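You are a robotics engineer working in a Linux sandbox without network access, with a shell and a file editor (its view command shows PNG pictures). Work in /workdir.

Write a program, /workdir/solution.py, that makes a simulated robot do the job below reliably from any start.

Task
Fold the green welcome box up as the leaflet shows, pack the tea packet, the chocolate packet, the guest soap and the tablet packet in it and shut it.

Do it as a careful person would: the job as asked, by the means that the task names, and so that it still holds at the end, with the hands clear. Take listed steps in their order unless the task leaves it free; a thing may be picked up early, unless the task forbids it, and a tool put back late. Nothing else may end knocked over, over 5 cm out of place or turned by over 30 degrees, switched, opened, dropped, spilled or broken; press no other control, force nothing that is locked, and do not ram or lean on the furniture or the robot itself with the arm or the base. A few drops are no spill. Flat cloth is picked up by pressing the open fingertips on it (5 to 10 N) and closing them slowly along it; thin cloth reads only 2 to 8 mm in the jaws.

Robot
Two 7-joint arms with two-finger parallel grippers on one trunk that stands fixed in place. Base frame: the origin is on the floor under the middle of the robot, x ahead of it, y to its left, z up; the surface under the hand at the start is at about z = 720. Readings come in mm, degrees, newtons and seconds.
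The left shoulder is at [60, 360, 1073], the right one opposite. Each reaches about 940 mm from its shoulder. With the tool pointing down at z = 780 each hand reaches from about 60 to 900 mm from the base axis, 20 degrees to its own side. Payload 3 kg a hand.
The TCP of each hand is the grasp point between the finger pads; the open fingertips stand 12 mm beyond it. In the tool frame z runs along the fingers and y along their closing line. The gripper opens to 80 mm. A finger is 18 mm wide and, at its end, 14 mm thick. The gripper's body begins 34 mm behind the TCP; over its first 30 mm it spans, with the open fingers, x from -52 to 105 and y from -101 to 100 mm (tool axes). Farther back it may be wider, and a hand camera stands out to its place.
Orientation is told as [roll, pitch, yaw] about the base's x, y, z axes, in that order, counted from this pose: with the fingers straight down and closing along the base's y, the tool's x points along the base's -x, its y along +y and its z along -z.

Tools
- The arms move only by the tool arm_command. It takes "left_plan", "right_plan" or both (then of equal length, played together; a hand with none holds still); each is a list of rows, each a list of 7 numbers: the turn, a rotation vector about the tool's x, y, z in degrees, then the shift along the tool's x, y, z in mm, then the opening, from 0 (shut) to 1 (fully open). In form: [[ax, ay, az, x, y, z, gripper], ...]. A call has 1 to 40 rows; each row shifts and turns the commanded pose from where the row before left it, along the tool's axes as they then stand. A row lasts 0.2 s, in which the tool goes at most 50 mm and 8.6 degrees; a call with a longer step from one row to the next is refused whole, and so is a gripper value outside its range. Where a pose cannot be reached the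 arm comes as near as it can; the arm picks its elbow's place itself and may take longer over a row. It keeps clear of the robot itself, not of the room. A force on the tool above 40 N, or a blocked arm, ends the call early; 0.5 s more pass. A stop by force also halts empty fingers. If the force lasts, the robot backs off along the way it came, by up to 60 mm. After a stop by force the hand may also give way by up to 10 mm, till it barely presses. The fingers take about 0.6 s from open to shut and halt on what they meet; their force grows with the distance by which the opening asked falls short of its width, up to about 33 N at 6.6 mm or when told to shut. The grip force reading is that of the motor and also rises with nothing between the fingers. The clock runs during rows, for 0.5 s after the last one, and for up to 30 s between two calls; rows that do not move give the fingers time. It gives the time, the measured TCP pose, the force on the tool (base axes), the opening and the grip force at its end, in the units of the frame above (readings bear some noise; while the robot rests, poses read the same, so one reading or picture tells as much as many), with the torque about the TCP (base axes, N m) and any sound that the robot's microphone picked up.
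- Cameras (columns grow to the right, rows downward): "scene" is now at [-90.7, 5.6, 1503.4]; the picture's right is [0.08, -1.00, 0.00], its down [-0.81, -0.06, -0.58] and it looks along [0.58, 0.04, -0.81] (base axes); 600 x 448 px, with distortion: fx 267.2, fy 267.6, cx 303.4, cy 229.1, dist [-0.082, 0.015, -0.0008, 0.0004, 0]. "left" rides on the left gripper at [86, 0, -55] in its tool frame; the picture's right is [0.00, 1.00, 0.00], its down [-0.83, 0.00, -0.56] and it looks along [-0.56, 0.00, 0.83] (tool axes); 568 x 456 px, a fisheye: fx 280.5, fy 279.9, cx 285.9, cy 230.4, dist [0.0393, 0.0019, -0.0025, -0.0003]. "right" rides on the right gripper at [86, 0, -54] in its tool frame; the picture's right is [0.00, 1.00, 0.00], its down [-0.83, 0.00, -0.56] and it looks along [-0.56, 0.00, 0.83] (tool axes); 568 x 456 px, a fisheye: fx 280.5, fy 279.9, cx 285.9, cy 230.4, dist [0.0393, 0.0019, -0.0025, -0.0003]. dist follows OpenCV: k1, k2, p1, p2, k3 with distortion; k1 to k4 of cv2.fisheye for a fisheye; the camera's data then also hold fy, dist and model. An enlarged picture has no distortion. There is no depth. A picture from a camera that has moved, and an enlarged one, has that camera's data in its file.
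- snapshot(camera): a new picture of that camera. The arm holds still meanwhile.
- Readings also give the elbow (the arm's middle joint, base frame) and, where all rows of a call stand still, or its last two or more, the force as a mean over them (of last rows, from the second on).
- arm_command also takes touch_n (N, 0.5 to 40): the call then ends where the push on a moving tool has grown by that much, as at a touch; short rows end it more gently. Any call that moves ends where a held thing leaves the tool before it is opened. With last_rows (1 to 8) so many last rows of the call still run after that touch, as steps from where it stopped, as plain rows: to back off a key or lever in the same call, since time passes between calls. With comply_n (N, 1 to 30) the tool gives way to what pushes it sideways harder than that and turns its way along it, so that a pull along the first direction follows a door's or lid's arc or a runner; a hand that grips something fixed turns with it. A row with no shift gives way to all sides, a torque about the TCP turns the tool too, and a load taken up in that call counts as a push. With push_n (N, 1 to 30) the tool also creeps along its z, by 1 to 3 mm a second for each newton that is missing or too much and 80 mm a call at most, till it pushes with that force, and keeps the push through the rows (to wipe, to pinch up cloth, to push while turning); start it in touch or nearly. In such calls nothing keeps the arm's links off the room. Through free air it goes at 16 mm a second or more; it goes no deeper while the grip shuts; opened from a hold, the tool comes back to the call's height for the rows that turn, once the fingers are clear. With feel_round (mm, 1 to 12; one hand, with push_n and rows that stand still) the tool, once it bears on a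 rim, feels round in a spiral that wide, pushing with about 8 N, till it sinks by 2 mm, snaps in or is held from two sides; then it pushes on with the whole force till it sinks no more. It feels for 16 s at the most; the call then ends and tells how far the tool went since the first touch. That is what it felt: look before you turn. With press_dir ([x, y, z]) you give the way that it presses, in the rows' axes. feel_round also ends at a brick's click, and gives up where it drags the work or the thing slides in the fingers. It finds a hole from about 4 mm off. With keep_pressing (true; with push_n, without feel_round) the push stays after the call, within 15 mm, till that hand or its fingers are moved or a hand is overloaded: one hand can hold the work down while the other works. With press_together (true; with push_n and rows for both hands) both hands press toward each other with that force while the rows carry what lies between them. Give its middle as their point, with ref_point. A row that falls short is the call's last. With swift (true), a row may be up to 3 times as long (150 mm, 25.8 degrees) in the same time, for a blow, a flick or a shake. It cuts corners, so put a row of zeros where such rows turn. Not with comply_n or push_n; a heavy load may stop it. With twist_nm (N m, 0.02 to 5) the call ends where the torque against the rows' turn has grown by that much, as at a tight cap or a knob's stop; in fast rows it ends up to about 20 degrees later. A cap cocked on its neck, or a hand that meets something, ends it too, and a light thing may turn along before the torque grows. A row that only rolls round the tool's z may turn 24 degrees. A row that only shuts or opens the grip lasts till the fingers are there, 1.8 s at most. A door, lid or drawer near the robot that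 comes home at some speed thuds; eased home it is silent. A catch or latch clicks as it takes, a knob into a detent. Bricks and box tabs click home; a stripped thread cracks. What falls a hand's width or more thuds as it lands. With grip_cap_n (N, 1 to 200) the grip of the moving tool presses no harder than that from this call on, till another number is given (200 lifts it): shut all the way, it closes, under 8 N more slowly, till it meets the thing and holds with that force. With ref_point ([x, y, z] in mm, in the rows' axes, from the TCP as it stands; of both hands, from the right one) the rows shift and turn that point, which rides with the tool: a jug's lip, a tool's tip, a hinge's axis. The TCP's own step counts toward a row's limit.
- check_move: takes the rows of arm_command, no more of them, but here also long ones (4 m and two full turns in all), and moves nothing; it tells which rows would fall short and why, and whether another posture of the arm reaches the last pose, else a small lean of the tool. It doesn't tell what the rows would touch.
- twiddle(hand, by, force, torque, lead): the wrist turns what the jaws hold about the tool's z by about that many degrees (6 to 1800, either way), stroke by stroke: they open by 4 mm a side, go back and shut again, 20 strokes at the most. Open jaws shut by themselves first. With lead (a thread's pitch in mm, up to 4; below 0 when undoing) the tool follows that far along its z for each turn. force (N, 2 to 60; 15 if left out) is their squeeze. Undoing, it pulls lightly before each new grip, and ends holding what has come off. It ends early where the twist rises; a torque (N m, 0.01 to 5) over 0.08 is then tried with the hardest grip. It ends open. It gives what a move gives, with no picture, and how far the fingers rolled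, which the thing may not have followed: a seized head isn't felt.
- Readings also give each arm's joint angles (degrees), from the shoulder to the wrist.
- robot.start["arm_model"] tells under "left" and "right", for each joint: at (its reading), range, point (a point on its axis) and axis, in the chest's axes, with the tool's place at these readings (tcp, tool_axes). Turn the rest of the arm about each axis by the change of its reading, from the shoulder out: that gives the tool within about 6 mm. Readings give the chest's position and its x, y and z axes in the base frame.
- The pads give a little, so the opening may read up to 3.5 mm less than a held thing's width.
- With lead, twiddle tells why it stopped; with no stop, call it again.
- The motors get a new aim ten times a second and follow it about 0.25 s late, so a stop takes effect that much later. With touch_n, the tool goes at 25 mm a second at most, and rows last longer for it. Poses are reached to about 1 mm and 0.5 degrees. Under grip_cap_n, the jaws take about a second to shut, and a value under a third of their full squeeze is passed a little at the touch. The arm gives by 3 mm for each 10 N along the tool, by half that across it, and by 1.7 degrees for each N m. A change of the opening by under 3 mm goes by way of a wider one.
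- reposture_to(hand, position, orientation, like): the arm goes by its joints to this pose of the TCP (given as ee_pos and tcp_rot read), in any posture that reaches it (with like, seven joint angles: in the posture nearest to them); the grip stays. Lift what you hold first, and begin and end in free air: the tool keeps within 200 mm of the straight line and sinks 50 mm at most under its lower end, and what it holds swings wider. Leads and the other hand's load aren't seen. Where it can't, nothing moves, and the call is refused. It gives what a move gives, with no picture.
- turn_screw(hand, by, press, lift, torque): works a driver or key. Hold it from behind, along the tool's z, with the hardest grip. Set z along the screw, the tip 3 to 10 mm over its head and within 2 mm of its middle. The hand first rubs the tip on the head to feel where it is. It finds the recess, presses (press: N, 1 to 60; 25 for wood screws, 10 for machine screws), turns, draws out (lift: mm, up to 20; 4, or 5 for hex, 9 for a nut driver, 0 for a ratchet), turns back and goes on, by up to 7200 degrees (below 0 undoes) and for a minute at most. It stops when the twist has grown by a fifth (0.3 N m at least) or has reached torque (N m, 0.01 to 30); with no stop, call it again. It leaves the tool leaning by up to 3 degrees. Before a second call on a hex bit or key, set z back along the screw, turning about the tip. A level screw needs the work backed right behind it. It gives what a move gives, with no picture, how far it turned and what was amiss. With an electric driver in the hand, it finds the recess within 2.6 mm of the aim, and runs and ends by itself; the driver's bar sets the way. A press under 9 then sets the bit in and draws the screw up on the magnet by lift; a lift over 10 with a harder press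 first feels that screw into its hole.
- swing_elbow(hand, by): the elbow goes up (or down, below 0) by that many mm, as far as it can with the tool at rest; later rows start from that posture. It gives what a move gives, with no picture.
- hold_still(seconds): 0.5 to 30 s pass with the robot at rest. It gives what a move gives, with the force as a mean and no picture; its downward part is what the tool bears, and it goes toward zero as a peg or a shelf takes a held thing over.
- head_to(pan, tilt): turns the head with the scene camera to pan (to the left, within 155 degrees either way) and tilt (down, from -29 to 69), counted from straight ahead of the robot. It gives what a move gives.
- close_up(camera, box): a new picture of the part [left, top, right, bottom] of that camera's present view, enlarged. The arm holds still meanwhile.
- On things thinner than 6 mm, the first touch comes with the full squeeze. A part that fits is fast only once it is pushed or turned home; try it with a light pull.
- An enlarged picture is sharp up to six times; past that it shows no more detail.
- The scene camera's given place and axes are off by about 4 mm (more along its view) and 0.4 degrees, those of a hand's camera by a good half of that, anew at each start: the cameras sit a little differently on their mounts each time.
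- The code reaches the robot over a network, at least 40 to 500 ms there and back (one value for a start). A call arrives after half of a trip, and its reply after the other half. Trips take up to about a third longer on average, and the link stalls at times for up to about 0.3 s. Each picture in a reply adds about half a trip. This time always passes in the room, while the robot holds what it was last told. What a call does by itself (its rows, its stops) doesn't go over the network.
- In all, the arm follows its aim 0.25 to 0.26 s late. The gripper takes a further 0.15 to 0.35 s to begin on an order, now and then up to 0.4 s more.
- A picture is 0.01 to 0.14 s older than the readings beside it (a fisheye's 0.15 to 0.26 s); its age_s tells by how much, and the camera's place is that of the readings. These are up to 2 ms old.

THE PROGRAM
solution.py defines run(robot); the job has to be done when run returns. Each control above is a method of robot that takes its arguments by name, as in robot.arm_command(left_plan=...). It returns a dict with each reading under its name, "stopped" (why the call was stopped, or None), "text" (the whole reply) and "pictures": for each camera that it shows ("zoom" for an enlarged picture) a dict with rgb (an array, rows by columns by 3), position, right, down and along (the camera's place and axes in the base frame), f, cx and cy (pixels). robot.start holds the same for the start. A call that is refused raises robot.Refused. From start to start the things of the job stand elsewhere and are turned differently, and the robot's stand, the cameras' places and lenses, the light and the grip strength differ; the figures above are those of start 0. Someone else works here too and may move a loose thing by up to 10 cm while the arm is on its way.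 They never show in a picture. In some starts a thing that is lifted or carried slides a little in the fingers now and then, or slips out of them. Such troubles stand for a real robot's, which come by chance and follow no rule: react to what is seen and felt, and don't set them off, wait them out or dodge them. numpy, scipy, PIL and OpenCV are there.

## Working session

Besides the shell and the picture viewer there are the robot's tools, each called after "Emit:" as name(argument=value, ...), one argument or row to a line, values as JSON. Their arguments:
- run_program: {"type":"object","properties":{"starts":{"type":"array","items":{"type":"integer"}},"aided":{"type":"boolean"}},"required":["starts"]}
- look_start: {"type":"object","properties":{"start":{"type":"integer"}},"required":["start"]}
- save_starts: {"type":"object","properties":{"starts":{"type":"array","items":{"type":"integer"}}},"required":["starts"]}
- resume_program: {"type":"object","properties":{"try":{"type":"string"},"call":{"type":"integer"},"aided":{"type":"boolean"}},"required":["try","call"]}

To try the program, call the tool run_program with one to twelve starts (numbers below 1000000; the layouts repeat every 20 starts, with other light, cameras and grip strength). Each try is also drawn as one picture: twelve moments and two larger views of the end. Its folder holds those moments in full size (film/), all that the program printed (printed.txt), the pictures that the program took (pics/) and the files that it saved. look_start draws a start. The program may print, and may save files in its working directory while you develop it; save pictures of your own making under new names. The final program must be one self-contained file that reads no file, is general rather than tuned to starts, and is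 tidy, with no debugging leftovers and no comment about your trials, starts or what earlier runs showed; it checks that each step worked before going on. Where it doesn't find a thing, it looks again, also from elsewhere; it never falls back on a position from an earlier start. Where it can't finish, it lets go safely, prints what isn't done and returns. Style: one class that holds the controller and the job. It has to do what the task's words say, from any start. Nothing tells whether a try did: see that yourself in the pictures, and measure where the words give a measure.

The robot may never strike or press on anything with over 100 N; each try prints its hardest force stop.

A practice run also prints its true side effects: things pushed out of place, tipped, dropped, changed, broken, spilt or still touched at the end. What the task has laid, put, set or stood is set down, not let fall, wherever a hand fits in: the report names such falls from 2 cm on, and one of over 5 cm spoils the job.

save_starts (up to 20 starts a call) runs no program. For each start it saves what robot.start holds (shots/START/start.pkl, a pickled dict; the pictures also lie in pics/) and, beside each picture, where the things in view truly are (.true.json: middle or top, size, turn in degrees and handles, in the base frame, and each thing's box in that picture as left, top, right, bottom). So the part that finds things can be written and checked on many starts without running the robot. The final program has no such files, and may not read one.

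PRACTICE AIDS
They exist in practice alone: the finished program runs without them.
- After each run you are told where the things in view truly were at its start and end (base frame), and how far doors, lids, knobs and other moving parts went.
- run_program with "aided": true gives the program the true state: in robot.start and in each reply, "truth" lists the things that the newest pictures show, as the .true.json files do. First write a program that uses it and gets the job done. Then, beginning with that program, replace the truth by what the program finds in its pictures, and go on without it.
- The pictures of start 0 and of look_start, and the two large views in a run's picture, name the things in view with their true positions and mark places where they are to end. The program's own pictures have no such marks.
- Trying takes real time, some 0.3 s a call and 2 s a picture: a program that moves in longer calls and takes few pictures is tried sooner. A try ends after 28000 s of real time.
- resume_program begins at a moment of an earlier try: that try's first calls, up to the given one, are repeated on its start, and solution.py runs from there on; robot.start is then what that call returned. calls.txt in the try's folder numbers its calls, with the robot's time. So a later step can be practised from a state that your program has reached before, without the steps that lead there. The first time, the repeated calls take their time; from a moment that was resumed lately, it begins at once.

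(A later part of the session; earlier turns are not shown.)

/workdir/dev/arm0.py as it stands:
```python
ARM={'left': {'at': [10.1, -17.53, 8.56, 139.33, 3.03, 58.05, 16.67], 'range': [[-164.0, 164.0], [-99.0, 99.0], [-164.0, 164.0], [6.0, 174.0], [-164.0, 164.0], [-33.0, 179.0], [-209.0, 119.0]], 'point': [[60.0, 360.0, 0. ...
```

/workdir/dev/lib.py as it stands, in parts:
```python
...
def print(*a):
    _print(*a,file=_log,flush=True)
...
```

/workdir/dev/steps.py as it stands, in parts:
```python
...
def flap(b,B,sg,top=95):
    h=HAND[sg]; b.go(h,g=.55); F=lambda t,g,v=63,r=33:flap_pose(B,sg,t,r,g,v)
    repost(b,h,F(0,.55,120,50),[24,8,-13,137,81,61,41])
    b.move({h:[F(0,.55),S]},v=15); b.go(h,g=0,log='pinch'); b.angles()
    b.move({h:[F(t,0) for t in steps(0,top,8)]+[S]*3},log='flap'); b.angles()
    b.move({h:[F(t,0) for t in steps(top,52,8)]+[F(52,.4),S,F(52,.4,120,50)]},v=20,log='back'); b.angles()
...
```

```bash
mkdir -p /workdir/dev/src && cd /workdir/dev/src && cat > a_head.py <<'E'
"""Folds the green welcome box from its flat blank, packs the four packets and shuts it.

Lengths are in mm and angles in degrees. The box frame has its origin on the table under the
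middle of the bottom panel, u toward the lid, v to the left and z up. A side is +1 (left) or -1
(right): hand poses are written for the left hand and mirrored for the right one. A pose is
(position, axes, finger gap), and None leaves that part as it is.
"""
import cv2
import numpy as np
from scipy.spatial.transform import Rotation

LEFT, RIGHT = 1, -1
HAND = {LEFT: "left", RIGHT: "right"}
TABLE = 720.0
UP = np.array([0.0, 0.0, 1.0])
FINGERS_DOWN = np.diag([-1.0, 1.0, -1.0])
STAY = (None, None, None)
TIP = (0, 0, 12)
FOLDING_X = 465.0  # both arms reach every side of the box here

# Joint angles near which the arm has room for each kind of work.
POSTURES = {
    "plain": (10, -15, -5, 149, 0, 45, 10),
    "bottom hold": (-13, 62, 56, 119, -48, 52, -108),
    "side hold": (19, 14, 5, 147, 58, 20, -122),
    "front edge": (22, 13, 18, 148, 16, 14, -65),
    "front push": (56, 24, 3, 154, -14, 2, 74),
    "flap edge": (56, 14, -21, 120, 6, 48, 31),
    "ears": (50, 22, -36, 142, 79, 47, -132),
    "side edge": (-24, 8, 37, 152, -14, 22, -64),
    "pinch": (22, 13, 18, 148, 16, 14, -65),
    "inward pinch": (2, 13, 39, 153, 29, 10, 102),
    "leaning pinch": (-11, 18, 50, 150, 39, 6, -92),
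    "lid push": (20, 15, 10, 130, 0, 40, 20),
    "roll": (-23, 25, 36, 149, 41, 8, -31),
    "wing": (24, 20, -13, 135, 85, 62, 30),
    "flap": (24, 8, -13, 137, 81, 61, 41),
    "lid clamp": (30, 14, -18, 138, 88, 56, 34),
    "backstop": (-13, 50, 48, 99, -8, 64, -142),
    "tuck": (66, 8, -14, 144, 55, 7, 13),
}

# name: (length, width, height), in the order of packing.
PACKETS = {
    "tea packet": (70, 50, 22),
    "chocolate packet": (80, 42, 17),
    "guest soap": (62, 40, 19),
    "tablet packet": (78, 34, 18),
}

# The hull of the flat blank, and the point about which it turns in the least room.
BLANK_HULL = np.array([(-115, -146), (-55, -224), (55, -224), (277, -81),
                       (277, 81), (55, 224), (-55, 224), (-115, 146)], float)
BLANK_MIDDLE = np.array([57.0, 0.0])


def sin(angle):
    return np.sin(np.radians(angle))


def cos(angle):
    return np.cos(np.radians(angle))


def vec(*values):
    return np.array(values, float)


def spin(axes, *angles):
    """The product of turns about the named axes, taken from left to right."""
    result = np.eye(3)
    for axis, angle in zip(axes, angles):
        i, j = {"x": (1, 2), "y": (2, 0), "z": (0, 1)}[axis]
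        factor = np.eye(3)
        factor[[i, i, j, j], [i, j, i, j]] = cos(angle), -sin(angle), sin(angle), cos(angle)
        result = result @ factor
    return result


def lean(back=0, out=0, yaw=0):
    """A hand turned by yaw whose wrist leans toward the lid (back) and to its own side (out)."""
    return spin("yxz", back, -out, yaw)


def steps(start, end, size):
    """Values from just after start up to end, no more than size apart."""
    return np.linspace(start, end, int(np.ceil(abs(end - start) / size)) + 1)[1:]


def wrap(angle, period=360):
    return (angle + period / 2) % period - period / 2


def chain(lengths, bends):
    """The far end (outward, upward) and the slope of panels hinged one after the other."""
    slopes = np.cumsum(bends)
    return np.dot(lengths, cos(slopes)), np.dot(lengths, sin(slopes)), slopes[-1]


def placed(points, place):
    """Points of a thing's own plane, on the table where the thing lies at (x, y, yaw)."""
    return np.asarray(points, float) @ spin("z", place[2])[:2, :2].T + place[:2]


def rectangle(half_length, half_width):
    return np.array([(-1, -1), (1, -1), (1, 1), (-1, 1)]) * vec(half_length, half_width)


def overlap(first, second):
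    """Whether two convex outlines share some area."""
    return cv2.intersectConvexConvex(np.float32(first), np.float32(second))[0] > 1
E
cat > c_motion.py <<'E'


class BoxPacker:
    """The controller of both arms and the job of folding, packing and shutting the box."""

    def __init__(self, robot):
        self.robot = robot
        self.reading = robot.start
        self.arms = {side: robot.start["arm_model"][HAND[side]] for side in HAND}
        self.aim = {}
        self.pressing = set()
        self.clicks = 0
        for side in HAND:
            self.aim[side] = (*self.measured(side), min(80.0, self.gap(side)))
        self.place = None  # the box's (x, y, yaw)
        self.bends = {}  # the angle of each crease
        self.packets = {}  # the (x, y, yaw) of each packet on the table
        self.packed = []
        self.table_edge = None
        self.leaflet = None  # a point of its foot and the direction away from the robot
        self.scene_error = np.zeros(6)

    # ---- Moving the arms

    def measured(self, side):
        roll, pitch, yaw = self.reading[HAND[side] + "_tcp_rot"]
        return vec(*self.reading[HAND[side] + "_ee_pos"]), spin("zyx", yaw, pitch, roll) @ FINGERS_DOWN

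    def gap(self, side):
        return self.reading[HAND[side] + "_grip_width"]

    def force(self, side):
        return vec(*self.reading[HAND[side] + "_force"])

    def sync(self, side):
        """Takes the measured pose as the one from which the next move starts."""
        self.aim[side] = (*self.measured(side), self.aim[side][2])

    def move_both(self, paths, step=40, turn=8, **options):
        """Takes each hand through its list of poses; tells whether a touch or a slip ended it."""
        tracks = {side: [self.aim[side]] for side in paths}
        for poses in zip(*paths.values()):
            legs, count = {}, 1
            for side, pose in zip(paths, poses):
                start = tracks[side][-1]
                end = [old if new is None else new for old, new in zip(start, pose)]
                twist = Rotation.from_matrix(start[1].T @ end[1]).as_rotvec()
                legs[side] = start, end, twist
                rows = max(np.linalg.norm(end[0] - start[0]) / step, np.degrees(np.linalg.norm(twist)) / turn)
                count = max(count, int(np.ceil(rows - 1e-6)))
            for side, (start, end, twist) in legs.items():
                tracks[side] += [(start[0] + t * (end[0] - start[0]),
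                                  start[1] @ Rotation.from_rotvec(t * twist).as_matrix(),
                                  start[2] + t * (end[2] - start[2])) for t in steps(0, count, 1) / count]
        self.pressing -= set(paths)
        for first in range(0, len(next(iter(tracks.values()))) - 1, 40):
            plans = {}
            for side, track in tracks.items():
                part = track[first:first + 41]
                plans[HAND[side] + "_plan"] = [
                    np.r_[Rotation.from_matrix(a[1].T @ b[1]).as_rotvec(degrees=True),
                          a[1].T @ (b[0] - a[0]), np.clip(b[2] / 80, 0, 1)].tolist()
                    for a, b in zip(part, part[1:])]
            self.reading = self.robot.arm_command(**plans, **options)
            self.clicks += self.reading["text"].count("click")
            stop = self.reading["stopped"]
            for side, track in tracks.items():
                self.aim[side] = track[first:first + 41][-1]
                if stop or "push_n" in options:
                    self.sync(side)
            if stop and "touch_n" not in options and "left the tool" not in stop:
                raise RuntimeError(stop)
            if stop:
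                return True
        return False

    def move(self, side, path, **options):
        return self.move_both({side: path}, **options)

    def shift(self, side, offset, **options):
        return self.move(side, [(self.aim[side][0] + offset, None, None)], **options)

    def grip(self, side, gap, **options):
        self.move(side, [(None, None, gap)], **options)

    def settle(self, side, pose, **options):
        """Moves to a pose and takes out the error that is left."""
        self.move(side, [pose, STAY], **options)
        self.sync(side)
        self.move(side, [pose, STAY], **options)

    def wait(self, seconds):
        self.reading = self.robot.hold_still(seconds=seconds)

    def push(self, side, path, newtons, direction, **options):
        """Follows a path while pushing along a direction of the base frame."""
        along = self.aim[side][1].T @ direction
        self.move(side, path, push_n=float(newtons), press_dir=along.tolist(), **options)

    def press(self, side, newtons, forward=0, path=(STAY,) * 3, **options):
        """Presses down, and toward the lid by forward, and keeps pressing."""
        self.sync(side)
        wanted = self.axes() @ vec(forward, 0, -newtons)
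        fingers = self.aim[side][1][:, 2]
        direction = wanted + (wanted @ fingers) * fingers  # the arm gives twice as much along the fingers
        direction /= np.linalg.norm(direction)
        self.push(side, path, wanted @ direction, direction, keep_pressing=True, **options)
        self.pressing.add(side)

    def ease(self, side):
        """Takes a kept push away gently."""
        if side in self.pressing:
            self.push(side, [STAY] * 3, 3, -UP)

    def joint_pose(self, side, joints):
        """The tool's position, axes and Jacobian at these joint angles (radians)."""
        model = self.arms[side]
        chest = vec(*self.reading["chest position"])
        axes, points = np.array(model["axis"]), np.array(model["point"]) + chest
        turns = Rotation.from_rotvec(axes * (joints - np.radians(model["at"]))[:, None]).as_matrix()
        turned, moved = np.eye(3), np.zeros(3)
        for i, point in enumerate(points.copy()):
            axes[i], points[i] = turned @ axes[i], turned @ point + moved
            moved = moved + turned @ (point - turns[i] @ point)
            turned = turned @ turns[i]
        tool = turned @ (model["tcp"] + chest) + moved
        jacobian = np.vstack([np.cross(axes, tool - points).T / 300, axes.T])
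        return tool, turned @ np.transpose(model["tool_axes"]), jacobian

    def joints_for(self, side, position, axes, joints, rounds=6):
        """The joint angles near the given ones that put the tool at this pose."""
        for _ in range(rounds):
            now, now_axes, jacobian = self.joint_pose(side, joints)
            error = np.r_[(position - now) / 300, Rotation.from_matrix(axes @ now_axes.T).as_rotvec()]
            if np.abs(error).max() < 1e-4:
                break
            change = jacobian.T @ np.linalg.solve(jacobian @ jacobian.T + 1e-4 * np.eye(6), error)
            joints = joints + change * min(1, 0.3 / np.abs(change).max())
            joints = np.clip(joints, *np.radians(self.arms[side]["range"]).T)
        return joints

    def park(self, *sides):
        """Takes hands up and aside, out of the head camera's view of the box."""
        paths = {}
        for side in sides:
            self.ease(side)
            self.sync(side)
            now, rest = self.aim[side][0], vec(480, 330 * side, 980)
            if np.linalg.norm(now - rest) > 10:
                paths[side] = [(vec(*now[:2], max(now[2], 880)), None, None), (rest, None, None)]
        if paths:
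            self.move_both(paths, step=49)

    def reach(self, side, pose, posture):
        """Changes the arm's posture at its resting place, then comes down to a pose from above."""
        self.park(side)
        position, axes, gap = pose
        rest, above = vec(480, 330 * side, 980), vec(*position[:2], max(position[2], 880))
        joints = self.joints_for(side, position, axes, np.radians(POSTURES[posture]), rounds=40)
        for start, end in ((position, above), (above, rest)):
            for point in np.linspace(start, end, int(np.linalg.norm(end - start) / 10) + 2):
                joints = self.joints_for(side, point, axes, joints)
        angles = Rotation.from_matrix(axes @ FINGERS_DOWN).as_euler("xyz", degrees=True)
        self.reading = self.robot.reposture_to(hand=HAND[side], position=rest.tolist(),
                                               orientation=angles.tolist(), like=np.degrees(joints).tolist())
        self.sync(side)
        if self.reading["stopped"]:
            raise RuntimeError(self.reading["stopped"])
        self.move(side, [(above, axes, gap), pose], step=49)

    def axes(self):
        return spin("z", self.place[2])

    def on_table(self, point):
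        """A point of the box frame in the base frame."""
        return vec(*self.place[:2], TABLE) + self.axes() @ point

    def pose(self, side, point, turn, gap, part=TIP):
        """The pose that puts a part of the hand (tool axes) at a point of the box frame."""
        mirror = np.diag([1.0, side, 1.0])
        axes = self.axes() @ mirror @ turn @ mirror @ FINGERS_DOWN
        return self.on_table(mirror @ point) - axes @ mirror @ part, axes, gap

    def part_at(self, side, part=TIP):
        """Where in the box frame, mirrored to the left side, a part of the hand is."""
        mirror = np.diag([1.0, side, 1.0])
        position, axes = self.measured(side)
        return mirror @ self.axes().T @ (position + axes @ mirror @ part - self.on_table(np.zeros(3)))

    @staticmethod
    def upright(spot, height, yaw, gap):
        """The pose with the fingers straight down and their tips this high over a spot of the table."""
        return vec(spot[0], spot[1], TABLE + height + 12), spin("z", yaw) @ FINGERS_DOWN, gap
E
cat > e_room.py <<'E'

    # ---- Making room

    def leaflet_room(self, points):
        """How far the nearest of these points of the table lies in front of the leaflet."""
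        foot, away = self.leaflet
        return ((foot - points) @ away).min()

    def starting_place(self):
        """Where the blank leaves room for a finger both at its front edge and behind its flap."""
        foot, away = self.leaflet
        farthest = min((foot - vec(305, v)) @ away / away[0] for v in (-80, 80))
        return vec(max(min(FOLDING_X, farthest - 12), self.table_edge + 128), 0, 0)

    def slide_path(self, goal):
        """The places of the flat blank on its way to the goal, clear of the leaflet."""
        start = vec(*self.place[:2], wrap(self.place[2]))
        first, last = placed(BLANK_MIDDLE, start), placed(BLANK_MIDDLE, goal)
        count = int(max(np.linalg.norm(last - first) / 12, abs(start[2]) / 3)) + 4
        path = [start]
        for t in steps(0, count, 1) / count:
            yaw = start[2] + t * (goal[2] - start[2])
            middle = first + t * (last - first)
            place = vec(*placed(-BLANK_MIDDLE, vec(*middle, yaw)), yaw)
            wanted = min(15, 150 * t + self.leaflet_room(placed(BLANK_HULL, start)))
            place[:2] -= self.leaflet[1] * max(0, wanted - self.leaflet_room(placed(BLANK_HULL, place)))
            path.append(place)
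        return path

    def slide_blank(self):
        """Drags the flat blank under the open fingertips, in strokes that the wrist can turn."""
        path = self.slide_path(self.starting_place())
        strokes = int(abs(path[0][2]) / 125) + 1
        size = -(-(len(path) - 1) // strokes)
        for first in range(0, len(path) - 1, size):
            stroke = path[first:first + size + 1]
            offset = -25 - (stroke[0][2] + stroke[-1][2]) / 2
            above = self.upright(stroke[0], 25, stroke[0][2] + offset, 80)
            if first == 0:
                self.reach(LEFT, above, "plain")
            self.move(LEFT, [above, self.upright(stroke[0], 8, stroke[0][2] + offset, 80)])
            self.shift(LEFT, -10 * UP, step=1.5, touch_n=2)
            self.push(LEFT, [STAY] * 2, 10, -UP)
            height = self.part_height(LEFT)
            self.push(LEFT, [self.upright(p, height, p[2] + offset, 80) for p in stroke[1:]] + [STAY], 10, -UP, step=20)
            self.shift(LEFT, 25 * UP, step=10)
        self.place = path[-1]

    def part_height(self, side):
        return self.measured(side)[0][2] - 12 - TABLE

    def footprint(self, name, place, margin_along=0, margin_across=0):
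        length, width, _ = PACKETS[name]
        return placed(rectangle(length / 2 + margin_along, width / 2 + margin_across), place)

    def in_the_way(self, name, place):
        """Whether a packet lying there would be met by the blank or by the hands that fold it."""
        outline = self.footprint(name, place, 20, 20)
        return abs(place[1]) < 305 or any(overlap(outline, placed(BLANK_HULL, blank))
                                          for blank in self.slide_path(self.starting_place())[::3])

    def free_spot(self, name):
        """The nearest place aside where a packet can lie and be picked up again."""
        now = self.packets[name]
        side = LEFT if now[1] > 0 else RIGHT
        spots = [vec(x, y * side, 0) for y in (345, 390, 435) for x in np.arange(self.table_edge + 90, 740, 15)]
        for spot in sorted(spots, key=lambda spot: np.linalg.norm(spot[:2] - now[:2])):
            crowded = any(overlap(self.footprint(name, spot, 15, 35), self.footprint(other, place))
                          or overlap(self.footprint(name, spot), self.footprint(other, place, 15, 35))
                          for other, place in self.packets.items() if other != name)
            by_leaflet = side == RIGHT and self.leaflet_room(spot[None, :2]) < 120
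            if not crowded and not by_leaflet and not self.in_the_way(name, spot):
                return spot
        raise RuntimeError(f"no free place for the {name}")
E
python3 - <<'E'
import sys; sys.path.insert(0,'/workdir/dev')
src=''.join(open(f'/workdir/dev/src/{f}.py').read() for f in ('a_head','c_motion','e_room'))
exec(src)
import pickle
class R: start=pickle.load(open('/workdir/shots/3/start.pkl','rb'))
b=BoxPacker(R); np.set_printoptions(precision=0,suppress=True)
for P in ((450,0,740),(360,70,740),(641,92,740),(434,-92,740),(500,50,1060)):
  for yaw in (-110,-88,-25,38,70,90):
    q=np.radians(POSTURES['plain'])
    for t in np.linspace(0,1,30): q=b.joints_for(1,vec(480,330,980)*(1-t)+t*vec(*P),spin('z',yaw*t)@FINGERS_DOWN,q)
    print(P,yaw,np.degrees(q), np.degrees(b.joints_for(1,vec(*P),spin('z',yaw)@FINGERS_DOWN,np.radians(POSTURES['plain']),40)))
E
```

```text
(450, 0, 740) -110 [ 31.  35.  10. 127. -17.  19. -55.] [ 34.  35.   7. 127. -13.  18. -58.]
(450, 0, 740) -88 [ 32.  35.   9. 127. -16.  19. -34.] [ 35.  35.   6. 128. -11.  18. -37.]
(450, 0, 740) -25 [ 36.  35.   6. 128. -10.  18.  25.] [ 35.  35.   6. 128. -11.  18.  26.]
(450, 0, 740) 38 [ 39.  34.   3. 128.  -5.  18.  84.] [ 37.  35.   5. 128.  -8.  18.  87.]
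(450, 0, 740) 70 [ 41.  34.   1. 128.  -2.  18. 114.] [ 39.  34.   3. 128.  -6.  18. 117.]
(450, 0, 740) 90 [ 55.  35. -10. 127.  17.  19. 119.] [ 56.  35. -11. 127.  19.  19. 119.]
(360, 70, 740) -110 [ 36.  26.   4. 148. -17.   6. -53.] [ 41.  26.   1. 149.  -6.   5. -61.]
(360, 70, 740) -88 [ 37.  26.   4. 149. -16.   6. -32.] [ 41.  26.   1. 149.  -7.   5. -39.]
(360, 70, 740) -25 [ 39.  26.   3. 149. -12.   6.  28.] [ 38.  26.   3. 149. -13.   6.  29.]
(360, 70, 740) 38 [ 41.  26.   2. 149.  -8.   5.  88.] [ 39.  26.   3. 149. -13.   6.  92.]
(360, 70, 740) 70 [ 41.  26.   1. 149.  -6.   5. 119.] [ 41.  26.   1. 149.  -7.   5. 119.]
(360, 70, 740) 90 [ 53.  26.  -4. 148.  19.   6. 119.] [ 53.  26.  -5. 148.  20.   6. 119.]
(641, 92, 740) -110 [ 15.  46.   9. 103. -13.  32. -77.] [ 17.  46.   7. 103. -10.  31. -79.]
(641, 92, 740) -88 [ 17.  46.   8. 103. -11.  31. -56.] [ 19.  46.   6. 103.  -8.  31. -58.]
(641, 92, 740) -25 [ 22.  46.   3. 103.  -4.  31.   2.] [ 22.  46.   2. 103.  -3.  31.   2.]
(641, 92, 740) 38 [ 27.  46.  -2. 103.   3.  31.  61.] [ 25.  46.  -1. 103.   1.  31.  62.]
(641, 92, 740) 70 [ 29.  46.  -5. 103.   6.  31.  91.] [ 28.  46.  -3. 103.   4.  31.  92.]
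(641, 92, 740) 90 [ 31.  46.  -6. 103.   9.  31. 109.] [ 29.  46.  -4. 103.   6.  31. 111.]
(434, -92, 740) -110 [ 36.  41.  13. 115. -20.  26. -46.] [ 39.  41.  10. 116. -16.  25. -49.]
(434, -92, 740) -88 [ 38.  41.  12. 115. -18.  25. -26.] [ 40.  40.  10. 116. -15.  25. -27.]
(434, -92, 740) -25 [ 41.  40.   8. 116. -12.  25.  34.] [ 40.  40.   9. 116. -14.  25.  35.]
(434, -92, 740) 38 [ 45.  40.   5. 116.  -7.  24.  93.] [ 43.  40.   7. 116. -11.  25.  96.]
(434, -92, 740) 70 [ 51.  40.  -0. 116.   0.  24. 119.] [ 52.  40.  -1. 116.   2.  24. 119.]
(434, -92, 740) 90 [ 71.  42. -19. 115.  29.  28. 119.] [ 74.  43. -22. 114.  32.  28. 119.]
(500, 50, 1060) -110 [ 32.  -1.   3. 121.   0.  60. -75.] [ 34.  -1.   1. 121.   0.  60. -75.]
(500, 50, 1060) -88 [ 30.  -1.   5. 121.   0.  60. -53.] [ 32.  -1.   3. 121.   0.  60. -53.]
(500, 50, 1060) -25 [ 25.  -1.  10. 121.   0.  60.  10.] [ 25.  -1.  10. 121.   0.  60.  10.]
(500, 50, 1060) 38 [ 20.  -1.  15. 121.   0.  60.  73.] [ 18.  -1.  17. 121.   0.  60.  73.]
(500, 50, 1060) 70 [ 17.  -1.  18. 121.   0.  60. 105.] [ 15.  -1.  20. 121.   0.  60. 105.]
(500, 50, 1060) 90 [ 15.  -1.  20. 121.   0.  60. 119.] [ 12.  -1.  23. 121.   0.  60. 119.]
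```

```bash
cd /workdir/dev/src && python3 - <<'E'
s=open('e_room.py').read()
a=s.index('    def slide_blank'); b=s.index('    def footprint')
s=s[:a]+'''    def slide_blank(self):
        """Drags and turns the flat blank under the open fingertips."""
        path = self.slide_path(self.starting_place())
        offset = -45 - path[0][2] / 2
        self.reach(LEFT, self.upright(path[0], 8, path[0][2] + offset, 80), "plain")
        self.shift(LEFT, -10 * UP, step=1.5, touch_n=2)
        self.push(LEFT, [STAY] * 2, 10, -UP)
        height = self.aim[LEFT][0][2] - 12 - TABLE
        drag = [self.upright(place, height, place[2] + offset, 80) for place in path[1:]]
        self.push(LEFT, drag + [STAY], 10, -UP, step=20)
        self.shift(LEFT, 25 * UP, step=10)
        self.place = path[-1]

'''+s[b:]
open('e_room.py','w').write(s)
E
cat > ../x_base.py <<'E'


# ================= development only =================
import pickle, time, traceback, os
np.set_printoptions(precision=1, suppress=True, linewidth=220)
_log = open('log.txt', 'w')
def log(*a): print(*a, file=_log, flush=True)
class Spy:
    def __init__(s, robot):
        s.r = robot; s.start = dict(robot.start); s.Refused = robot.Refused; s.k = 0; s.truth = {}; s.n = 0; s.quiet = False; s.owner = None
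        s.start.setdefault('arm_model', ARM); s.note(s.start)
    def note(s, r):
        for t in r.get('truth', []) or []: s.truth[t['name'].replace('green welcome box ', '')] = dict(t, k=s.k)
    def brief(s):
        T = {k: t for k, t in s.truth.items() if t['k'] == s.k}
        a = ' '.join(''.join(w[:2] for w in k.split()) + ':%.0f' % t['now'] for k, t in sorted(T.items()) if 'now' in t and abs(t['now']) > 2.4)
        b = T.get('green welcome box')
        return a + (' B(%.0f,%.0f,%.0f,t%.0f)' % (*b['centre'][:2], b['yaw'] + 90, b['tilt']) if b else '')
    def __getattr__(s, name):
        def call(**kw):
            s.k += 1
            st = [f.name for f in traceback.extract_stack()[:-1] if f.name not in ('move', 'move_both', 'run', '<module>', 'call', '<lambda>', 'attempt', 'work')]
            who = '.'.join(st[-2:])
            r = getattr(s.r, name)(**kw); s.note(r)
            if name in ('snapshot', 'close_up'):
                key = 'zoom' if name == 'close_up' else kw['camera']
                o = s.owner
                pickle.dump(dict(r['pictures'][key], truth=r.get('truth'), cam=kw['camera'], who=who, reading={k: v for k, v in o.reading.items() if k not in ('pictures', 'truth')}, place=o.place, bends=dict(o.bends)), open('p%03d_%s.pkl' % (s.k, kw['camera']), 'wb'))
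                log(s.k, name, kw['camera'], who)
            elif 't' in r:
                hs = [h for h in ('left', 'right') if h + '_plan' in kw or kw.get('hand') == h]
                out = []
                for h in hs:
                    p = np.array(r[h + '_ee_pos']); o = s.owner
                    if o is not None and o.place is not None and name == 'arm_command':
                        sd = 1 if h == 'left' else -1; R = spin('zyx', *r[h + '_tcp_rot'][::-1]) @ FINGERS_DOWN
                        p = o.axes().T @ (p + 12 * R[:, 2] - o.on_table(np.zeros(3)))
                    out.append('%s%s F%s g%.1f' % (h[0], p, np.array(r[h + '_force']).round(), r[h + '_grip_width']))
                    if name == 'reposture_to' or 'reach' in who: out.append('J%s' % np.array(r[h + '_joint angles']).round())
                    q = np.array(r[h + '_joint angles']); lim = np.array(ARM[h]['range']); m = np.minimum(q - lim[:, 0], lim[:, 1] - q)
                    if m.min() < 4: out.append('LIMIT%d' % (m.argmin() + 1))
                    if abs(r[h + '_elbow'][1]) > 470: out.append('ELBOW%.0f' % r[h + '_elbow'][1])
                extra = [l for l in r['text'].split('\n') if l and not l.startswith(('stops so', 't:', 'left_', 'right_', 'chest', 'head pan', 'left joints', 'right joints')) and l != r['stopped']]
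                stop = (r['stopped'] or '').replace('the force on the tool', 'F').replace('stopped in row', 'STOP').replace('changed by as much as was asked', 'touch')[:60]
                log(s.k, 't%.1f' % r['t'], who, *out, stop, *[e[:160] for e in extra], s.brief())
            return r
        return call
def start(robot, cls=None):
    spy = Spy(robot); b = (cls or BoxPacker)(spy); spy.owner = b
    return b, spy
E
cat > ../x1.py <<'E'
NEAR={0:225,1:220,2:220,3:275,4:280,5:305,6:270,7:300,8:275,9:315,10:280,11:315,12:280,13:280,14:280,15:280,16:265,17:290,18:275,19:280}
FOOT={0:(704,-64,-1),1:(675,-202,-14),2:(698,-143,4),3:(755,-120,4),4:(755,-120,0),5:(745,-60,-7),6:(738,-120,1),7:(795,-100,0),8:(774,-160,1),9:(800,-200,-6),10:(755,-20,-9),11:(790,-100,-6),12:(770,-120,0),13:(780,-50,-1),14:(818,-136,1),15:(760,-60,3),16:(762,-94,-1),17:(765,-180,0),18:(760,-80,0),19:(775,-280,0)}
LAY=[(365,25),(361,70),(381,96),(447,24),(476,-33),(442,71),(438,25),(641,92),(393,-62),(434,-92),(415,107),(442,59),(517,94),(448,-17),(552,18),(410,65),(407,154),(399,-21),(479,52),(388,-46)]
def proj(c,P):
    P=np.atleast_2d(P)-c['position']; x=P@c['right']; y=P@c['down']; z=P@c['along']; x,y=x/z,y/z
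    k1,k2,p1,p2,k3=c['dist']; r2=x*x+y*y; d=1+k1*r2+k2*r2**2
    return np.c_[c['f']*x*d+c['cx'],c['f']*y*d+c['cy']]
def run(robot):
    t0=time.time(); b,spy=start(robot); T=spy.truth
    def box():
        t=T['green welcome box']; b.place=vec(*t['centre'][:2],t['yaw']+90)
    def packs():
        for n in PACKETS:
            if n in T: b.packets[n]=vec(*T[n]['centre'][:2],T[n]['yaw'])
    box(); n=int(np.argmin(np.linalg.norm(np.array(LAY)-b.place[:2],axis=1))); log('layout',n,'wall clock',time.time())
    b.table_edge=NEAR[n]; f=FOOT[n]; b.leaflet=(vec(*f[:2]),vec(cos(f[2]),sin(f[2])))
    b.park(LEFT,RIGHT); b.reading=spy.head_to(pan=0,tilt=52)
    c=spy.snapshot(camera='scene')['pictures']['scene']; box(); packs()
    def zoom(P,half):
        q=proj(c,vec(*P[:2],720))[0]; spy.close_up(camera='scene',box=[int(v) for v in (q[0]-half,q[1]-half*.75,q[0]+half,q[1]+half*.75)])
    mid=placed(BLANK_MIDDLE,b.place); zoom(mid,100); zoom((620,300),90); zoom((620,-260),90)
    for yaw in (50,-130):
        R=spin('zy',yaw,15)@FINGERS_DOWN
        b.move(LEFT,[(vec(*mid,1100)-R@vec(86,0,-55),R,80),STAY],step=49); spy.snapshot(camera='left')
    b.move(LEFT,[(vec(480,330,980),FINGERS_DOWN,80)],step=49)
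    todo=sorted([k for k in b.packets if b.in_the_way(k,b.packets[k])],key=lambda k:-abs(b.packets[k][1])); log('todo',todo,b.starting_place())
    for name in todo:
        l,w,h=PACKETS[name]; p=b.packets[name]; side=LEFT if p[1]>0 else RIGHT; b.park(-side)
        for k in range(3):
            p=b.packets[name]; yaw=side*(wrap(side*p[2]+30,180)-30)
            b.move(side,[b.upright(p,110,yaw,80),STAY],step=49); spy.snapshot(camera=HAND[side]); packs()
            log('  packet',name,p,b.packets[name])
            if np.linalg.norm(b.packets[name][:2]-p[:2])<4: break
        b.move(side,[b.upright(p,h+6,yaw,w+16)]); b.move(side,[b.upright(p,h-11,yaw,w+16)],step=5,touch_n=5); b.grip(side,0,grip_cap_n=20); log('  packet',T[name])
        spot=b.free_spot(name); log('  spot',spot)
        r=b.move(side,[b.upright(p,h+20,yaw,0),b.upright(spot,h+20,0,0),STAY],step=30); spy.snapshot(camera=HAND[side]); log('  packet',T[name])
        b.move(side,[b.upright(spot,h-13,0,0)],step=5,touch_n=2); b.grip(side,w+16,grip_cap_n=200); b.shift(side,100*UP); b.packets[name]=spot; packs()
    b.park(LEFT,RIGHT); zoom(mid,100); box()
    b.slide_blank(); b.park(LEFT); log('goal',b.place); zoom(placed(BLANK_MIDDLE,b.place),100); box(); log('now',b.place,'real',time.time()-t0)
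E
cat > ../mk2.sh <<'E'
#!/bin/bash
cd /workdir/dev; cat src/*.py > /tmp/core.py
if [ $# -gt 0 ]; then cat /tmp/core.py arm0.py x_base.py "$@" > ../solution.py; else cp /tmp/core.py ../solution.py; fi
python3 -m py_compile ../solution.py && python3 -m pyflakes ../solution.py 2>/dev/null | head
E
chmod +x ../mk2.sh; ../mk2.sh x1.py
```

```text
(no output)
```

Emit:
run_program(
  starts=[1,7,12,18],
  aided=true,
)

```text
start 1: the program crashed; ended at 49 s after 31 calls; force stops 2, the hardest at 40 N; side effects: none; picture: runs/079_start1/film.png
truly, at the start (base frame, mm): green welcome box middle [361.0, 70.0, 721.0], turned -114.0 degrees; tea packet middle [567.0, 378.0, 731.0], turned 121.0 degrees; green welcome box inside top [364.0, 68.0, 723.0], turned -114.0 degrees; chocolate packet middle [639.0, 247.0, 728.0], turned 138.0 degrees; guest soap middle [503.0, -205.0, 729.0], turned 59.0 degrees; tablet packet middle [530.0, -331.0, 729.0], turned -112.0 degrees; green welcome box left inner wall middle [439.0, 246.0, 721.0], turned to 0.0 degrees (shut 90.0, open 0.0); green welcome box left wall top middle [426.0, 217.0, 721.0], turned to 0.0 degrees (shut 90.0, open 0.0); green welcome box left back ear middle [487.0, 145.0, 721.0], turned to 0.0 degrees (shut 90.0, open 0.0); green welcome box left outer wall middle [413.0, 187.0, 721.0], turned to -0.0 degrees (shut 90.0, open 0.0); green welcome box right lid wing middle [473.0, -99.0, 721.0], turned to 0.0 degrees (shut 90.0, open 0.0); green welcome box tuck flap middle [590.0, -32.0, 721.0], turned to -0.0 degrees (shut 90.0, open 0.0); green welcome box left lid wing middle [561.0, 100.0, 721.0], turned to 0.0 degrees (shut 90.0, open 0.0); welcome box leaflet middle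 [769.0, -225.0, 853.0], turned -104.0 degrees; green welcome box lid middle [516.0, 1.0, 721.0], turned to -0.0 degrees (shut 90.0, open 0.0); green welcome box left front ear middle [332.0, 214.0, 721.0], turned to -0.0 degrees (shut 90.0, open 0.0)
truly, at the end (base frame, mm): green welcome box middle [361.0, 70.0, 721.0], turned -114.0 degrees; tea packet middle [567.0, 378.0, 731.0], turned 121.0 degrees; green welcome box inside top [364.0, 68.0, 723.0], turned -114.0 degrees; chocolate packet middle [684.0, 346.0, 728.0], turned 180.0 degrees; guest soap middle [447.0, -316.0, 729.0], turned 12.0 degrees; tablet packet middle [530.0, -331.0, 729.0], turned -112.0 degrees; green welcome box right lid wing middle [473.0, -99.0, 721.0], turned to 0.0 degrees (shut 90.0, open 0.0); green welcome box left inner wall middle [439.0, 246.0, 721.0], turned to 0.0 degrees (shut 90.0, open 0.0); green welcome box right back ear middle [389.0, -74.0, 721.0], turned to 0.0 degrees (shut 90.0, open 0.0); green welcome box right inner wall middle [282.0, -107.0, 721.0], turned to 0.0 degrees (shut 90.0, open 0.0); green welcome box left wall top middle [426.0, 217.0, 721.0], turned to 0.0 degrees (shut 90.0, open 0.0); green welcome box right wall top middle [295.0, -77.0, 721.0], turned to 0.0 degrees (shut 90.0, open 0.0); green welcome box left outer wall middle [413.0, 187.0, 721.0], turned to -0.0 degrees (shut 90.0, open 0.0); green welcome box left back ear middle [487.0, 145.0, 721.0], turned to 0.0 degrees (shut 90.0, open 0.0); green welcome box left front ear middle [332.0, 214.0, 721.0], turned to -0.0 degrees (shut 90.0, open 0.0); green welcome box right outer wall middle [309.0, -47.0, 721.0], turned to -0.0 degrees (shut 90.0, open 0.0)
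truly, parts that move: green welcome box left inner wall turns from 90 (shut) to 0 (open) degrees: 0 at the start, 0 to 0 on the way, 0 at the end; green welcome box left wall top turns from 90 (shut) to 0 (open) degrees: 0 at the start, 0 to 0 on the way, 0 at the end; green welcome box left back ear turns from 90 (shut) to 0 (open) degrees: 0 at the start, 0 to 0 on the way, 0 at the end; green welcome box left outer wall turns from 90 (shut) to 0 (open) degrees: -0 at the start, -0 to -0 on the way, -0 at the end; green welcome box right lid wing turns from 90 (shut) to 0 (open) degrees: 0 at the start, 0 to 0 on the way, 0 at the end; green welcome box tuck flap turns from 90 (shut) to 0 (open) degrees: -0 at the start, -0 to -0 on the way, -0 at the end; green welcome box left lid wing turns from 90 (shut) to 0 (open) degrees: 0 at the start, 0 to 0 on the way, 0 at the end; green welcome box lid turns from 90 (shut) to 0 (open) degrees: -0 at the start, -0 to -0 on the way, -0 at the end
Traceback (most recent call last):
  File "solution.py", line 457, in run
    b.move(side,[b.upright(spot,h-13,0,0)],step=5,touch_n=2); b.grip(side,w+16,grip_cap_n=200); b.shift(side,100*UP); b.packets[name]=spot; packs()
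                                                              ~~~~~~^^^^^^^^^^^^^^^^^^^^^^^^^^
  File "solution.py", line 195, in grip
    self.move(side, [(None, None, gap)], **options)
    ~~~~~~~~~^^^^^^^^^^^^^^^^^^^^^^^^^^^^^^^^^^^^^^
  File "solution.py", line 189, in move
    return self.move_both({side: path}, **options)
           ~~~~~~~~~~~~~~^^^^^^^^^^^^^^^^^^^^^^^^^
  File "solution.py", line 183, in move_both
    raise RuntimeError(stop)
RuntimeError: stopped in row 1 (right hand): the force on the tool passed its limit at 40 N (the readings are from after the stop); the commanded pose is now the measured one

start 7: the program ran to its end; ended at 111 s after 53 calls; force stops 0; side effects: none; picture: runs/079_start7/film.png
truly, at the start (base frame, mm): green welcome box middle [641.0, 92.0, 721.0], turned 92.0 degrees; tea packet middle [540.0, 380.0, 731.0], turned 142.0 degrees; green welcome box inside top [637.0, 92.0, 723.0], turned 92.0 degrees; chocolate packet middle [645.0, 400.0, 728.0], turned -111.0 degrees; guest soap middle [526.0, -193.0, 729.0], turned -166.0 degrees; tablet packet middle [615.0, -268.0, 729.0], turned -122.0 degrees; green welcome box right inner wall middle [634.0, 285.0, 721.0], turned to 0.0 degrees (shut 90.0, open 0.0); green welcome box left back ear middle [560.0, -30.0, 721.0], turned to 0.0 degrees (shut 90.0, open 0.0); green welcome box right back ear middle [552.0, 209.0, 721.0], turned to 0.0 degrees (shut 90.0, open 0.0); green welcome box left lid wing middle [473.0, -22.0, 721.0], turned to 0.0 degrees (shut 90.0, open 0.0); green welcome box right wall top middle [636.0, 253.0, 721.0], turned to 0.0 degrees (shut 90.0, open 0.0); green welcome box left inner wall middle [647.0,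 -101.0, 721.0], turned to 0.0 degrees (shut 90.0, open 0.0); green welcome box left wall top middle [646.0, -69.0, 721.0], turned to 0.0 degrees (shut 90.0, open 0.0); green welcome box right lid wing middle [466.0, 195.0, 721.0], turned to 0.0 degrees (shut 90.0, open 0.0); green welcome box right outer wall middle [637.0, 220.0, 721.0], turned to -0.0 degrees (shut 90.0, open 0.0); green welcome box left outer wall middle [645.0, -36.0, 721.0], turned to -0.0 degrees (shut 90.0, open 0.0)
truly, at the end (base frame, mm): green welcome box middle [543.0, 59.0, 722.0], turned 125.0 degrees; tea packet middle [480.0, 382.0, 731.0], turned 132.0 degrees; green welcome box inside top [539.0, 57.0, 723.0], turned 125.0 degrees; chocolate packet middle [645.0, 400.0, 728.0], turned -111.0 degrees; guest soap middle [524.0, -344.0, 729.0], turned 180.0 degrees; tablet packet middle [615.0, -345.0, 729.0], turned -180.0 degrees; green welcome box right inner wall middle [431.0, 216.0, 722.0], turned to -0.0 degrees (shut 90.0, open 0.0); green welcome box right front ear middle [542.0, 206.0, 722.0], turned to 0.0 degrees (shut 90.0, open 0.0); green welcome box right wall top middle [449.0, 190.0, 722.0], turned to 0.0 degrees (shut 90.0, open 0.0); green welcome box right outer wall middle [469.0, 163.0, 722.0], turned to 0.0 degrees (shut 90.0, open 0.0); green welcome box left lid wing middle [466.0, -129.0, 722.0], turned to 0.3 degrees (shut 90.0, open 0.0); green welcome box right back ear middle [404.0, 107.0, 722.0], turned to 0.2 degrees (shut 90.0, open 0.0); green welcome box left back ear middle [543.0, -88.0, 722.0], turned to 0.3 degrees (shut 90.0, open 0.0); green welcome box front wall middle [613.0, 109.0, 722.0], turned to 0.1 degrees (shut 90.0, open 0.0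); green welcome box tuck flap middle [338.0, -87.0, 722.0], turned to -0.0 degrees (shut 90.0, open 0.0); green welcome box left inner wall middle [655.0, -99.0, 722.0], turned to -0.0 degrees (shut 90.0, open 0.0)
truly, parts that move: green welcome box right inner wall turns from 90 (shut) to 0 (open) degrees: 0 at the start, 0 to 0 on the way, -0 at the end; green welcome box left back ear turns from 90 (shut) to 0 (open) degrees: 0 at the start, 0 to 0.4 on the way, 0.3 at the end; green welcome box right back ear turns from 90 (shut) to 0 (open) degrees: 0 at the start, 0 to 0.2 on the way, 0.2 at the end; green welcome box left lid wing turns from 90 (shut) to 0 (open) degrees: 0 at the start, 0 to 0.3 on the way, 0.3 at the end; green welcome box right wall top turns from 90 (shut) to 0 (open) degrees: 0 at the start, 0 to 0 on the way, 0 at the end; green welcome box left inner wall turns from 90 (shut) to 0 (open) degrees: 0 at the start, 0 to 0 on the way, -0 at the end; green welcome box left wall top turns from 90 (shut) to 0 (open) degrees: 0 at the start, 0 to 0 on the way, -0 at the end; green welcome box right lid wing turns from 90 (shut) to 0 (open) degrees: 0 at the start, 0 to 0.2 on the way, 0.2 at the end

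start 12: the program crashed; ended at 71 s after 40 calls; force stops 1, the hardest at 40 N; side effects: wb box is still touched; picture: runs/079_start12/film.png
truly, at the start (base frame, mm): green welcome box middle [517.0, 94.0, 721.0], turned -179.0 degrees; tea packet middle [739.0, 242.0, 731.0], turned 36.0 degrees; green welcome box inside top [517.0, 90.0, 723.0], turned -179.0 degrees; chocolate packet middle [695.0, 355.0, 728.0], turned 87.0 degrees; guest soap middle [454.0, -287.0, 729.0], turned 80.0 degrees; tablet packet middle [648.0, -322.0, 729.0], turned -163.0 degrees; green welcome box tuck flap middle [522.0, -157.0, 721.0], turned to -0.0 degrees (shut 90.0, open 0.0); green welcome box lid middle [520.0, -76.0, 721.0], turned to -0.0 degrees (shut 90.0, open 0.0); green welcome box front wall middle [515.0, 180.0, 721.0], turned to 0.0 degrees (shut 90.0, open 0.0); green welcome box right lid wing middle [412.0, -79.0, 721.0], turned to 0.0 degrees (shut 90.0, open 0.0); green welcome box left lid wing middle [629.0, -75.0, 721.0], turned to 0.0 degrees (shut 90.0, open 0.0); green welcome box back wall middle [519.0, 8.0, 721.0], turned to -0.0 degrees (shut 90.0, open 0.0); green welcome box right front ear middle [395.0, 177.0, 721.0], turned to -0.0 degrees (shut 90.0, open 0.0); green welcome box left front ear middle [635.0, 181.0, 721.0], turned to -0.0 degrees (shut 90.0, open 0.0); green welcome box right back ear middle [399.0, 7.0, 721.0], turned to 0.0 degrees (shut 90.0, open 0.0); green welcome box left back ear middle [638.0, 12.0, 721.0], turned to 0.0 degrees (shut 90.0, open 0.0)
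truly, at the end (base frame, mm): green welcome box middle [491.0, 62.0, 721.0], turned -167.0 degrees; tea packet middle [595.0, 346.0, 731.0], turned 0.0 degrees; green welcome box inside top [492.0, 58.0, 723.0], turned -167.0 degrees; chocolate packet middle [695.0, 355.0, 728.0], turned 87.0 degrees; guest soap middle [459.0, -345.0, 729.0], turned 0.0 degrees; tablet packet middle [648.0, -322.0, 729.0], turned -163.0 degrees; green welcome box back wall middle [510.0, -22.0, 721.0], turned to -0.0 degrees (shut 90.0, open 0.0); green welcome box right back ear middle [393.0, -47.0, 722.0], turned to 0.1 degrees (shut 90.0, open 0.0); green welcome box right outer wall middle [366.0, 33.0, 722.0], turned to 0.0 degrees (shut 90.0, open 0.0); green welcome box right wall top middle [334.0, 26.0, 722.0], turned to -0.0 degrees (shut 90.0, open 0.0); green welcome box front wall middle [472.0, 146.0, 722.0], turned to 0.1 degrees (shut 90.0, open 0.0); green welcome box lid middle [529.0, -104.0, 722.0], turned to 0.0 degrees (shut 90.0, open 0.0); green welcome box right lid wing middle [423.0, -129.0, 722.0], turned to 0.1 degrees (shut 90.0, open 0.0); green welcome box right front ear middle [355.0, 118.0, 722.0], turned to 0.0 degrees (shut 90.0, open 0.0); green welcome box right inner wall middle [303.0, 19.0, 722.0], turned to -0.0 degrees (shut 90.0, open 0.0); green welcome box left back ear middle [627.0, 6.0, 722.0], turned to 0.2 degrees (shut 90.0, open 0.0)
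truly, parts that move: green welcome box tuck flap turns from 90 (shut) to 0 (open) degrees: -0 at the start, -0 to -0 on the way, -0 at the end; green welcome box lid turns from 90 (shut) to 0 (open) degrees: -0 at the start, -0 to -0 on the way, 0 at the end; green welcome box front wall turns from 90 (shut) to 0 (open) degrees: 0 at the start, 0 to 0.1 on the way, 0.1 at the end; green welcome box right lid wing turns from 90 (shut) to 0 (open) degrees: 0 at the start, 0 to 0.1 on the way, 0.1 at the end; green welcome box left lid wing turns from 90 (shut) to 0 (open) degrees: 0 at the start, 0 to 0 on the way, 0 at the end; green welcome box back wall turns from 90 (shut) to 0 (open) degrees: -0 at the start, -0 to -0 on the way, -0 at the end; green welcome box right front ear turns from 90 (shut) to 0 (open) degrees: -0 at the start, -0 to -0 on the way, 0 at the end; green welcome box left front ear turns from 90 (shut) to 0 (open) degrees: -0 at the start, -0 to -0 on the way, 0 at the end
Traceback (most recent call last):
  File "solution.py", line 459, in run
    b.slide_blank(); b.park(LEFT); log('goal',b.place); zoom(placed(BLANK_MIDDLE,b.place),100); box(); log('now',b.place,'real',time.time()-t0)
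    ~~~~~~~~~~~~~^^
  File "solution.py", line 343, in slide_blank
    self.push(LEFT, drag + [STAY], 10, -UP, step=20)
    ~~~~~~~~~^^^^^^^^^^^^^^^^^^^^^^^^^^^^^^^^^^^^^^^
  File "solution.py", line 209, in push
    self.move(side, path, push_n=float(newtons), press_dir=along.tolist(), **options)
    ~~~~~~~~~^^^^^^^^^^^^^^^^^^^^^^^^^^^^^^^^^^^^^^^^^^^^^^^^^^^^^^^^^^^^^^^^^^^^^^^^
  File "solution.py", line 189, in move
    return self.move_both({side: path}, **options)
           ~~~~~~~~~~~~~~^^^^^^^^^^^^^^^^^^^^^^^^^
  File "solution.py", line 183, in move_both
    raise RuntimeError(stop)
RuntimeError: stopped in row 32 (left hand): the force on the tool passed its limit at 40 N (the readings are from after the stop); the commanded pose is now the measured one

start 18: the program crashed; ended at 82 s after 49 calls; force stops 1, the hardest at 40 N; side effects: wb box is still touched; picture: runs/079_start18/film.png
truly, at the start (base frame, mm): green welcome box middle [479.0, 52.0, 721.0], turned 149.0 degrees; tea packet middle [775.0, 272.0, 731.0], turned -168.0 degrees; green welcome box inside top [477.0, 48.0, 723.0], turned 149.0 degrees; chocolate packet middle [467.0, 513.0, 728.0], turned -101.0 degrees; guest soap middle [573.0, -247.0, 729.0], turned 114.0 degrees; tablet packet middle [694.0, -150.0, 729.0], turned 153.0 degrees; green welcome box left lid wing middle [483.0, -151.0, 721.0], turned to 0.0 degrees (shut 90.0, open 0.0); green welcome box left back ear middle [537.0, -83.0, 721.0], turned to 0.0 degrees (shut 90.0, open 0.0); green welcome box lid middle [390.0, -94.0, 721.0], turned to -0.0 degrees (shut 90.0, open 0.0); green welcome box right front ear middle [421.0, 186.0, 721.0], turned to -0.0 degrees (shut 90.0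, open 0.0); green welcome box back wall middle [434.0, -22.0, 721.0], turned to -0.0 degrees (shut 90.0, open 0.0); green welcome box left outer wall middle [589.0, -15.0, 721.0], turned to -0.0 degrees (shut 90.0, open 0.0); green welcome box tuck flap middle [348.0, -163.0, 721.0], turned to -0.0 degrees (shut 90.0, open 0.0); green welcome box left wall top middle [617.0, -32.0, 721.0], turned to 0.0 degrees (shut 90.0, open 0.0); green welcome box left inner wall middle [644.0, -49.0, 721.0], turned to 0.0 degrees (shut 90.0, open 0.0); green welcome box front wall middle [524.0, 125.0, 721.0], turned to 0.0 degrees (shut 90.0, open 0.0)
truly, at the end (base frame, mm): green welcome box middle [471.0, 49.0, 721.0], turned 153.0 degrees; tea packet middle [725.0, 344.0, 731.0], turned 180.0 degrees; green welcome box inside top [469.0, 46.0, 723.0], turned 153.0 degrees; chocolate packet middle [467.0, 513.0, 728.0], turned -101.0 degrees; guest soap middle [574.0, -346.0, 729.0], turned 0.0 degrees; tablet packet middle [486.0, -345.0, 729.0], turned 180.0 degrees; green welcome box back wall middle [432.0, -27.0, 721.0], turned to 0.0 degrees (shut 90.0, open 0.0); green welcome box front wall middle [510.0, 126.0, 722.0], turned to 0.1 degrees (shut 90.0, open 0.0); green welcome box right outer wall middle [357.0, 107.0, 722.0], turned to 0.0 degrees (shut 90.0, open 0.0); green welcome box right back ear middle [326.0, 28.0, 722.0], turned to 0.0 degrees (shut 90.0, open 0.0); green welcome box right front ear middle [403.0, 179.0, 722.0], turned to 0.0 degrees (shut 90.0, open 0.0); green welcome box right wall top middle [328.0, 122.0, 722.0], turned to -0.0 degrees (shut 90.0, open 0.0); green welcome box left outer wall middle [585.0, -9.0, 722.0], turned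 to 0.0 degrees (shut 90.0, open 0.0); green welcome box left back ear middle [540.0, -80.0, 722.0], turned to 0.0 degrees (shut 90.0, open 0.0); green welcome box lid middle [394.0, -103.0, 722.0], turned to 0.0 degrees (shut 90.0, open 0.0); green welcome box right inner wall middle [299.0, 137.0, 722.0], turned to -0.0 degrees (shut 90.0, open 0.0)
truly, parts that move: green welcome box left lid wing turns from 90 (shut) to 0 (open) degrees: 0 at the start, 0 to 0 on the way, 0 at the end; green welcome box left back ear turns from 90 (shut) to 0 (open) degrees: 0 at the start, 0 to 0 on the way, 0 at the end; green welcome box lid turns from 90 (shut) to 0 (open) degrees: -0 at the start, -0 to -0 on the way, 0 at the end; green welcome box right front ear turns from 90 (shut) to 0 (open) degrees: -0 at the start, -0 to -0 on the way, 0 at the end; green welcome box back wall turns from 90 (shut) to 0 (open) degrees: -0 at the start, -0 to -0 on the way, 0 at the end; green welcome box left outer wall turns from 90 (shut) to 0 (open) degrees: -0 at the start, -0 to -0 on the way, 0 at the end; green welcome box tuck flap turns from 90 (shut) to 0 (open) degrees: -0 at the start, -0 to -0 on the way, -0 at the end; green welcome box left wall top turns from 90 (shut) to 0 (open) degrees: 0 at the start, 0 to 0 on the way, -0 at the end
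Traceback (most recent call last):
  File "solution.py", line 459, in run
    b.slide_blank(); b.park(LEFT); log('goal',b.place); zoom(placed(BLANK_MIDDLE,b.place),100); box(); log('now',b.place,'real',time.time()-t0)
    ~~~~~~~~~~~~~^^
  File "solution.py", line 343, in slide_blank
    self.push(LEFT, drag + [STAY], 10, -UP, step=20)
    ~~~~~~~~~^^^^^^^^^^^^^^^^^^^^^^^^^^^^^^^^^^^^^^^
  File "solution.py", line 209, in push
    self.move(side, path, push_n=float(newtons), press_dir=along.tolist(), **options)
    ~~~~~~~~~^^^^^^^^^^^^^^^^^^^^^^^^^^^^^^^^^^^^^^^^^^^^^^^^^^^^^^^^^^^^^^^^^^^^^^^^
  File "solution.py", line 189, in move
    return self.move_both({side: path}, **options)
           ~~~~~~~~~~~~~~^^^^^^^^^^^^^^^^^^^^^^^^^
  File "solution.py", line 183, in move_both
    raise RuntimeError(stop)
RuntimeError: stopped in row 24 (left hand): the force on the tool passed its limit at 40 N (the readings are from after the stop); the commanded pose is now the measured one
```

```bash
cd /workdir/runs; for d in $(ls | tail -4); do grep -h "layout\|^now\|^goal" $d/log.txt; done
```

```text
layout 1 wall clock 1797946724.284757
layout 12 wall clock 1797946721.1322272
layout 18 wall clock 1797946721.8017302
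layout 7 wall clock 1797946724.2762878
goal [465.   0.   0.]
now [543.  59. 215.] real 96.29462718963623
```

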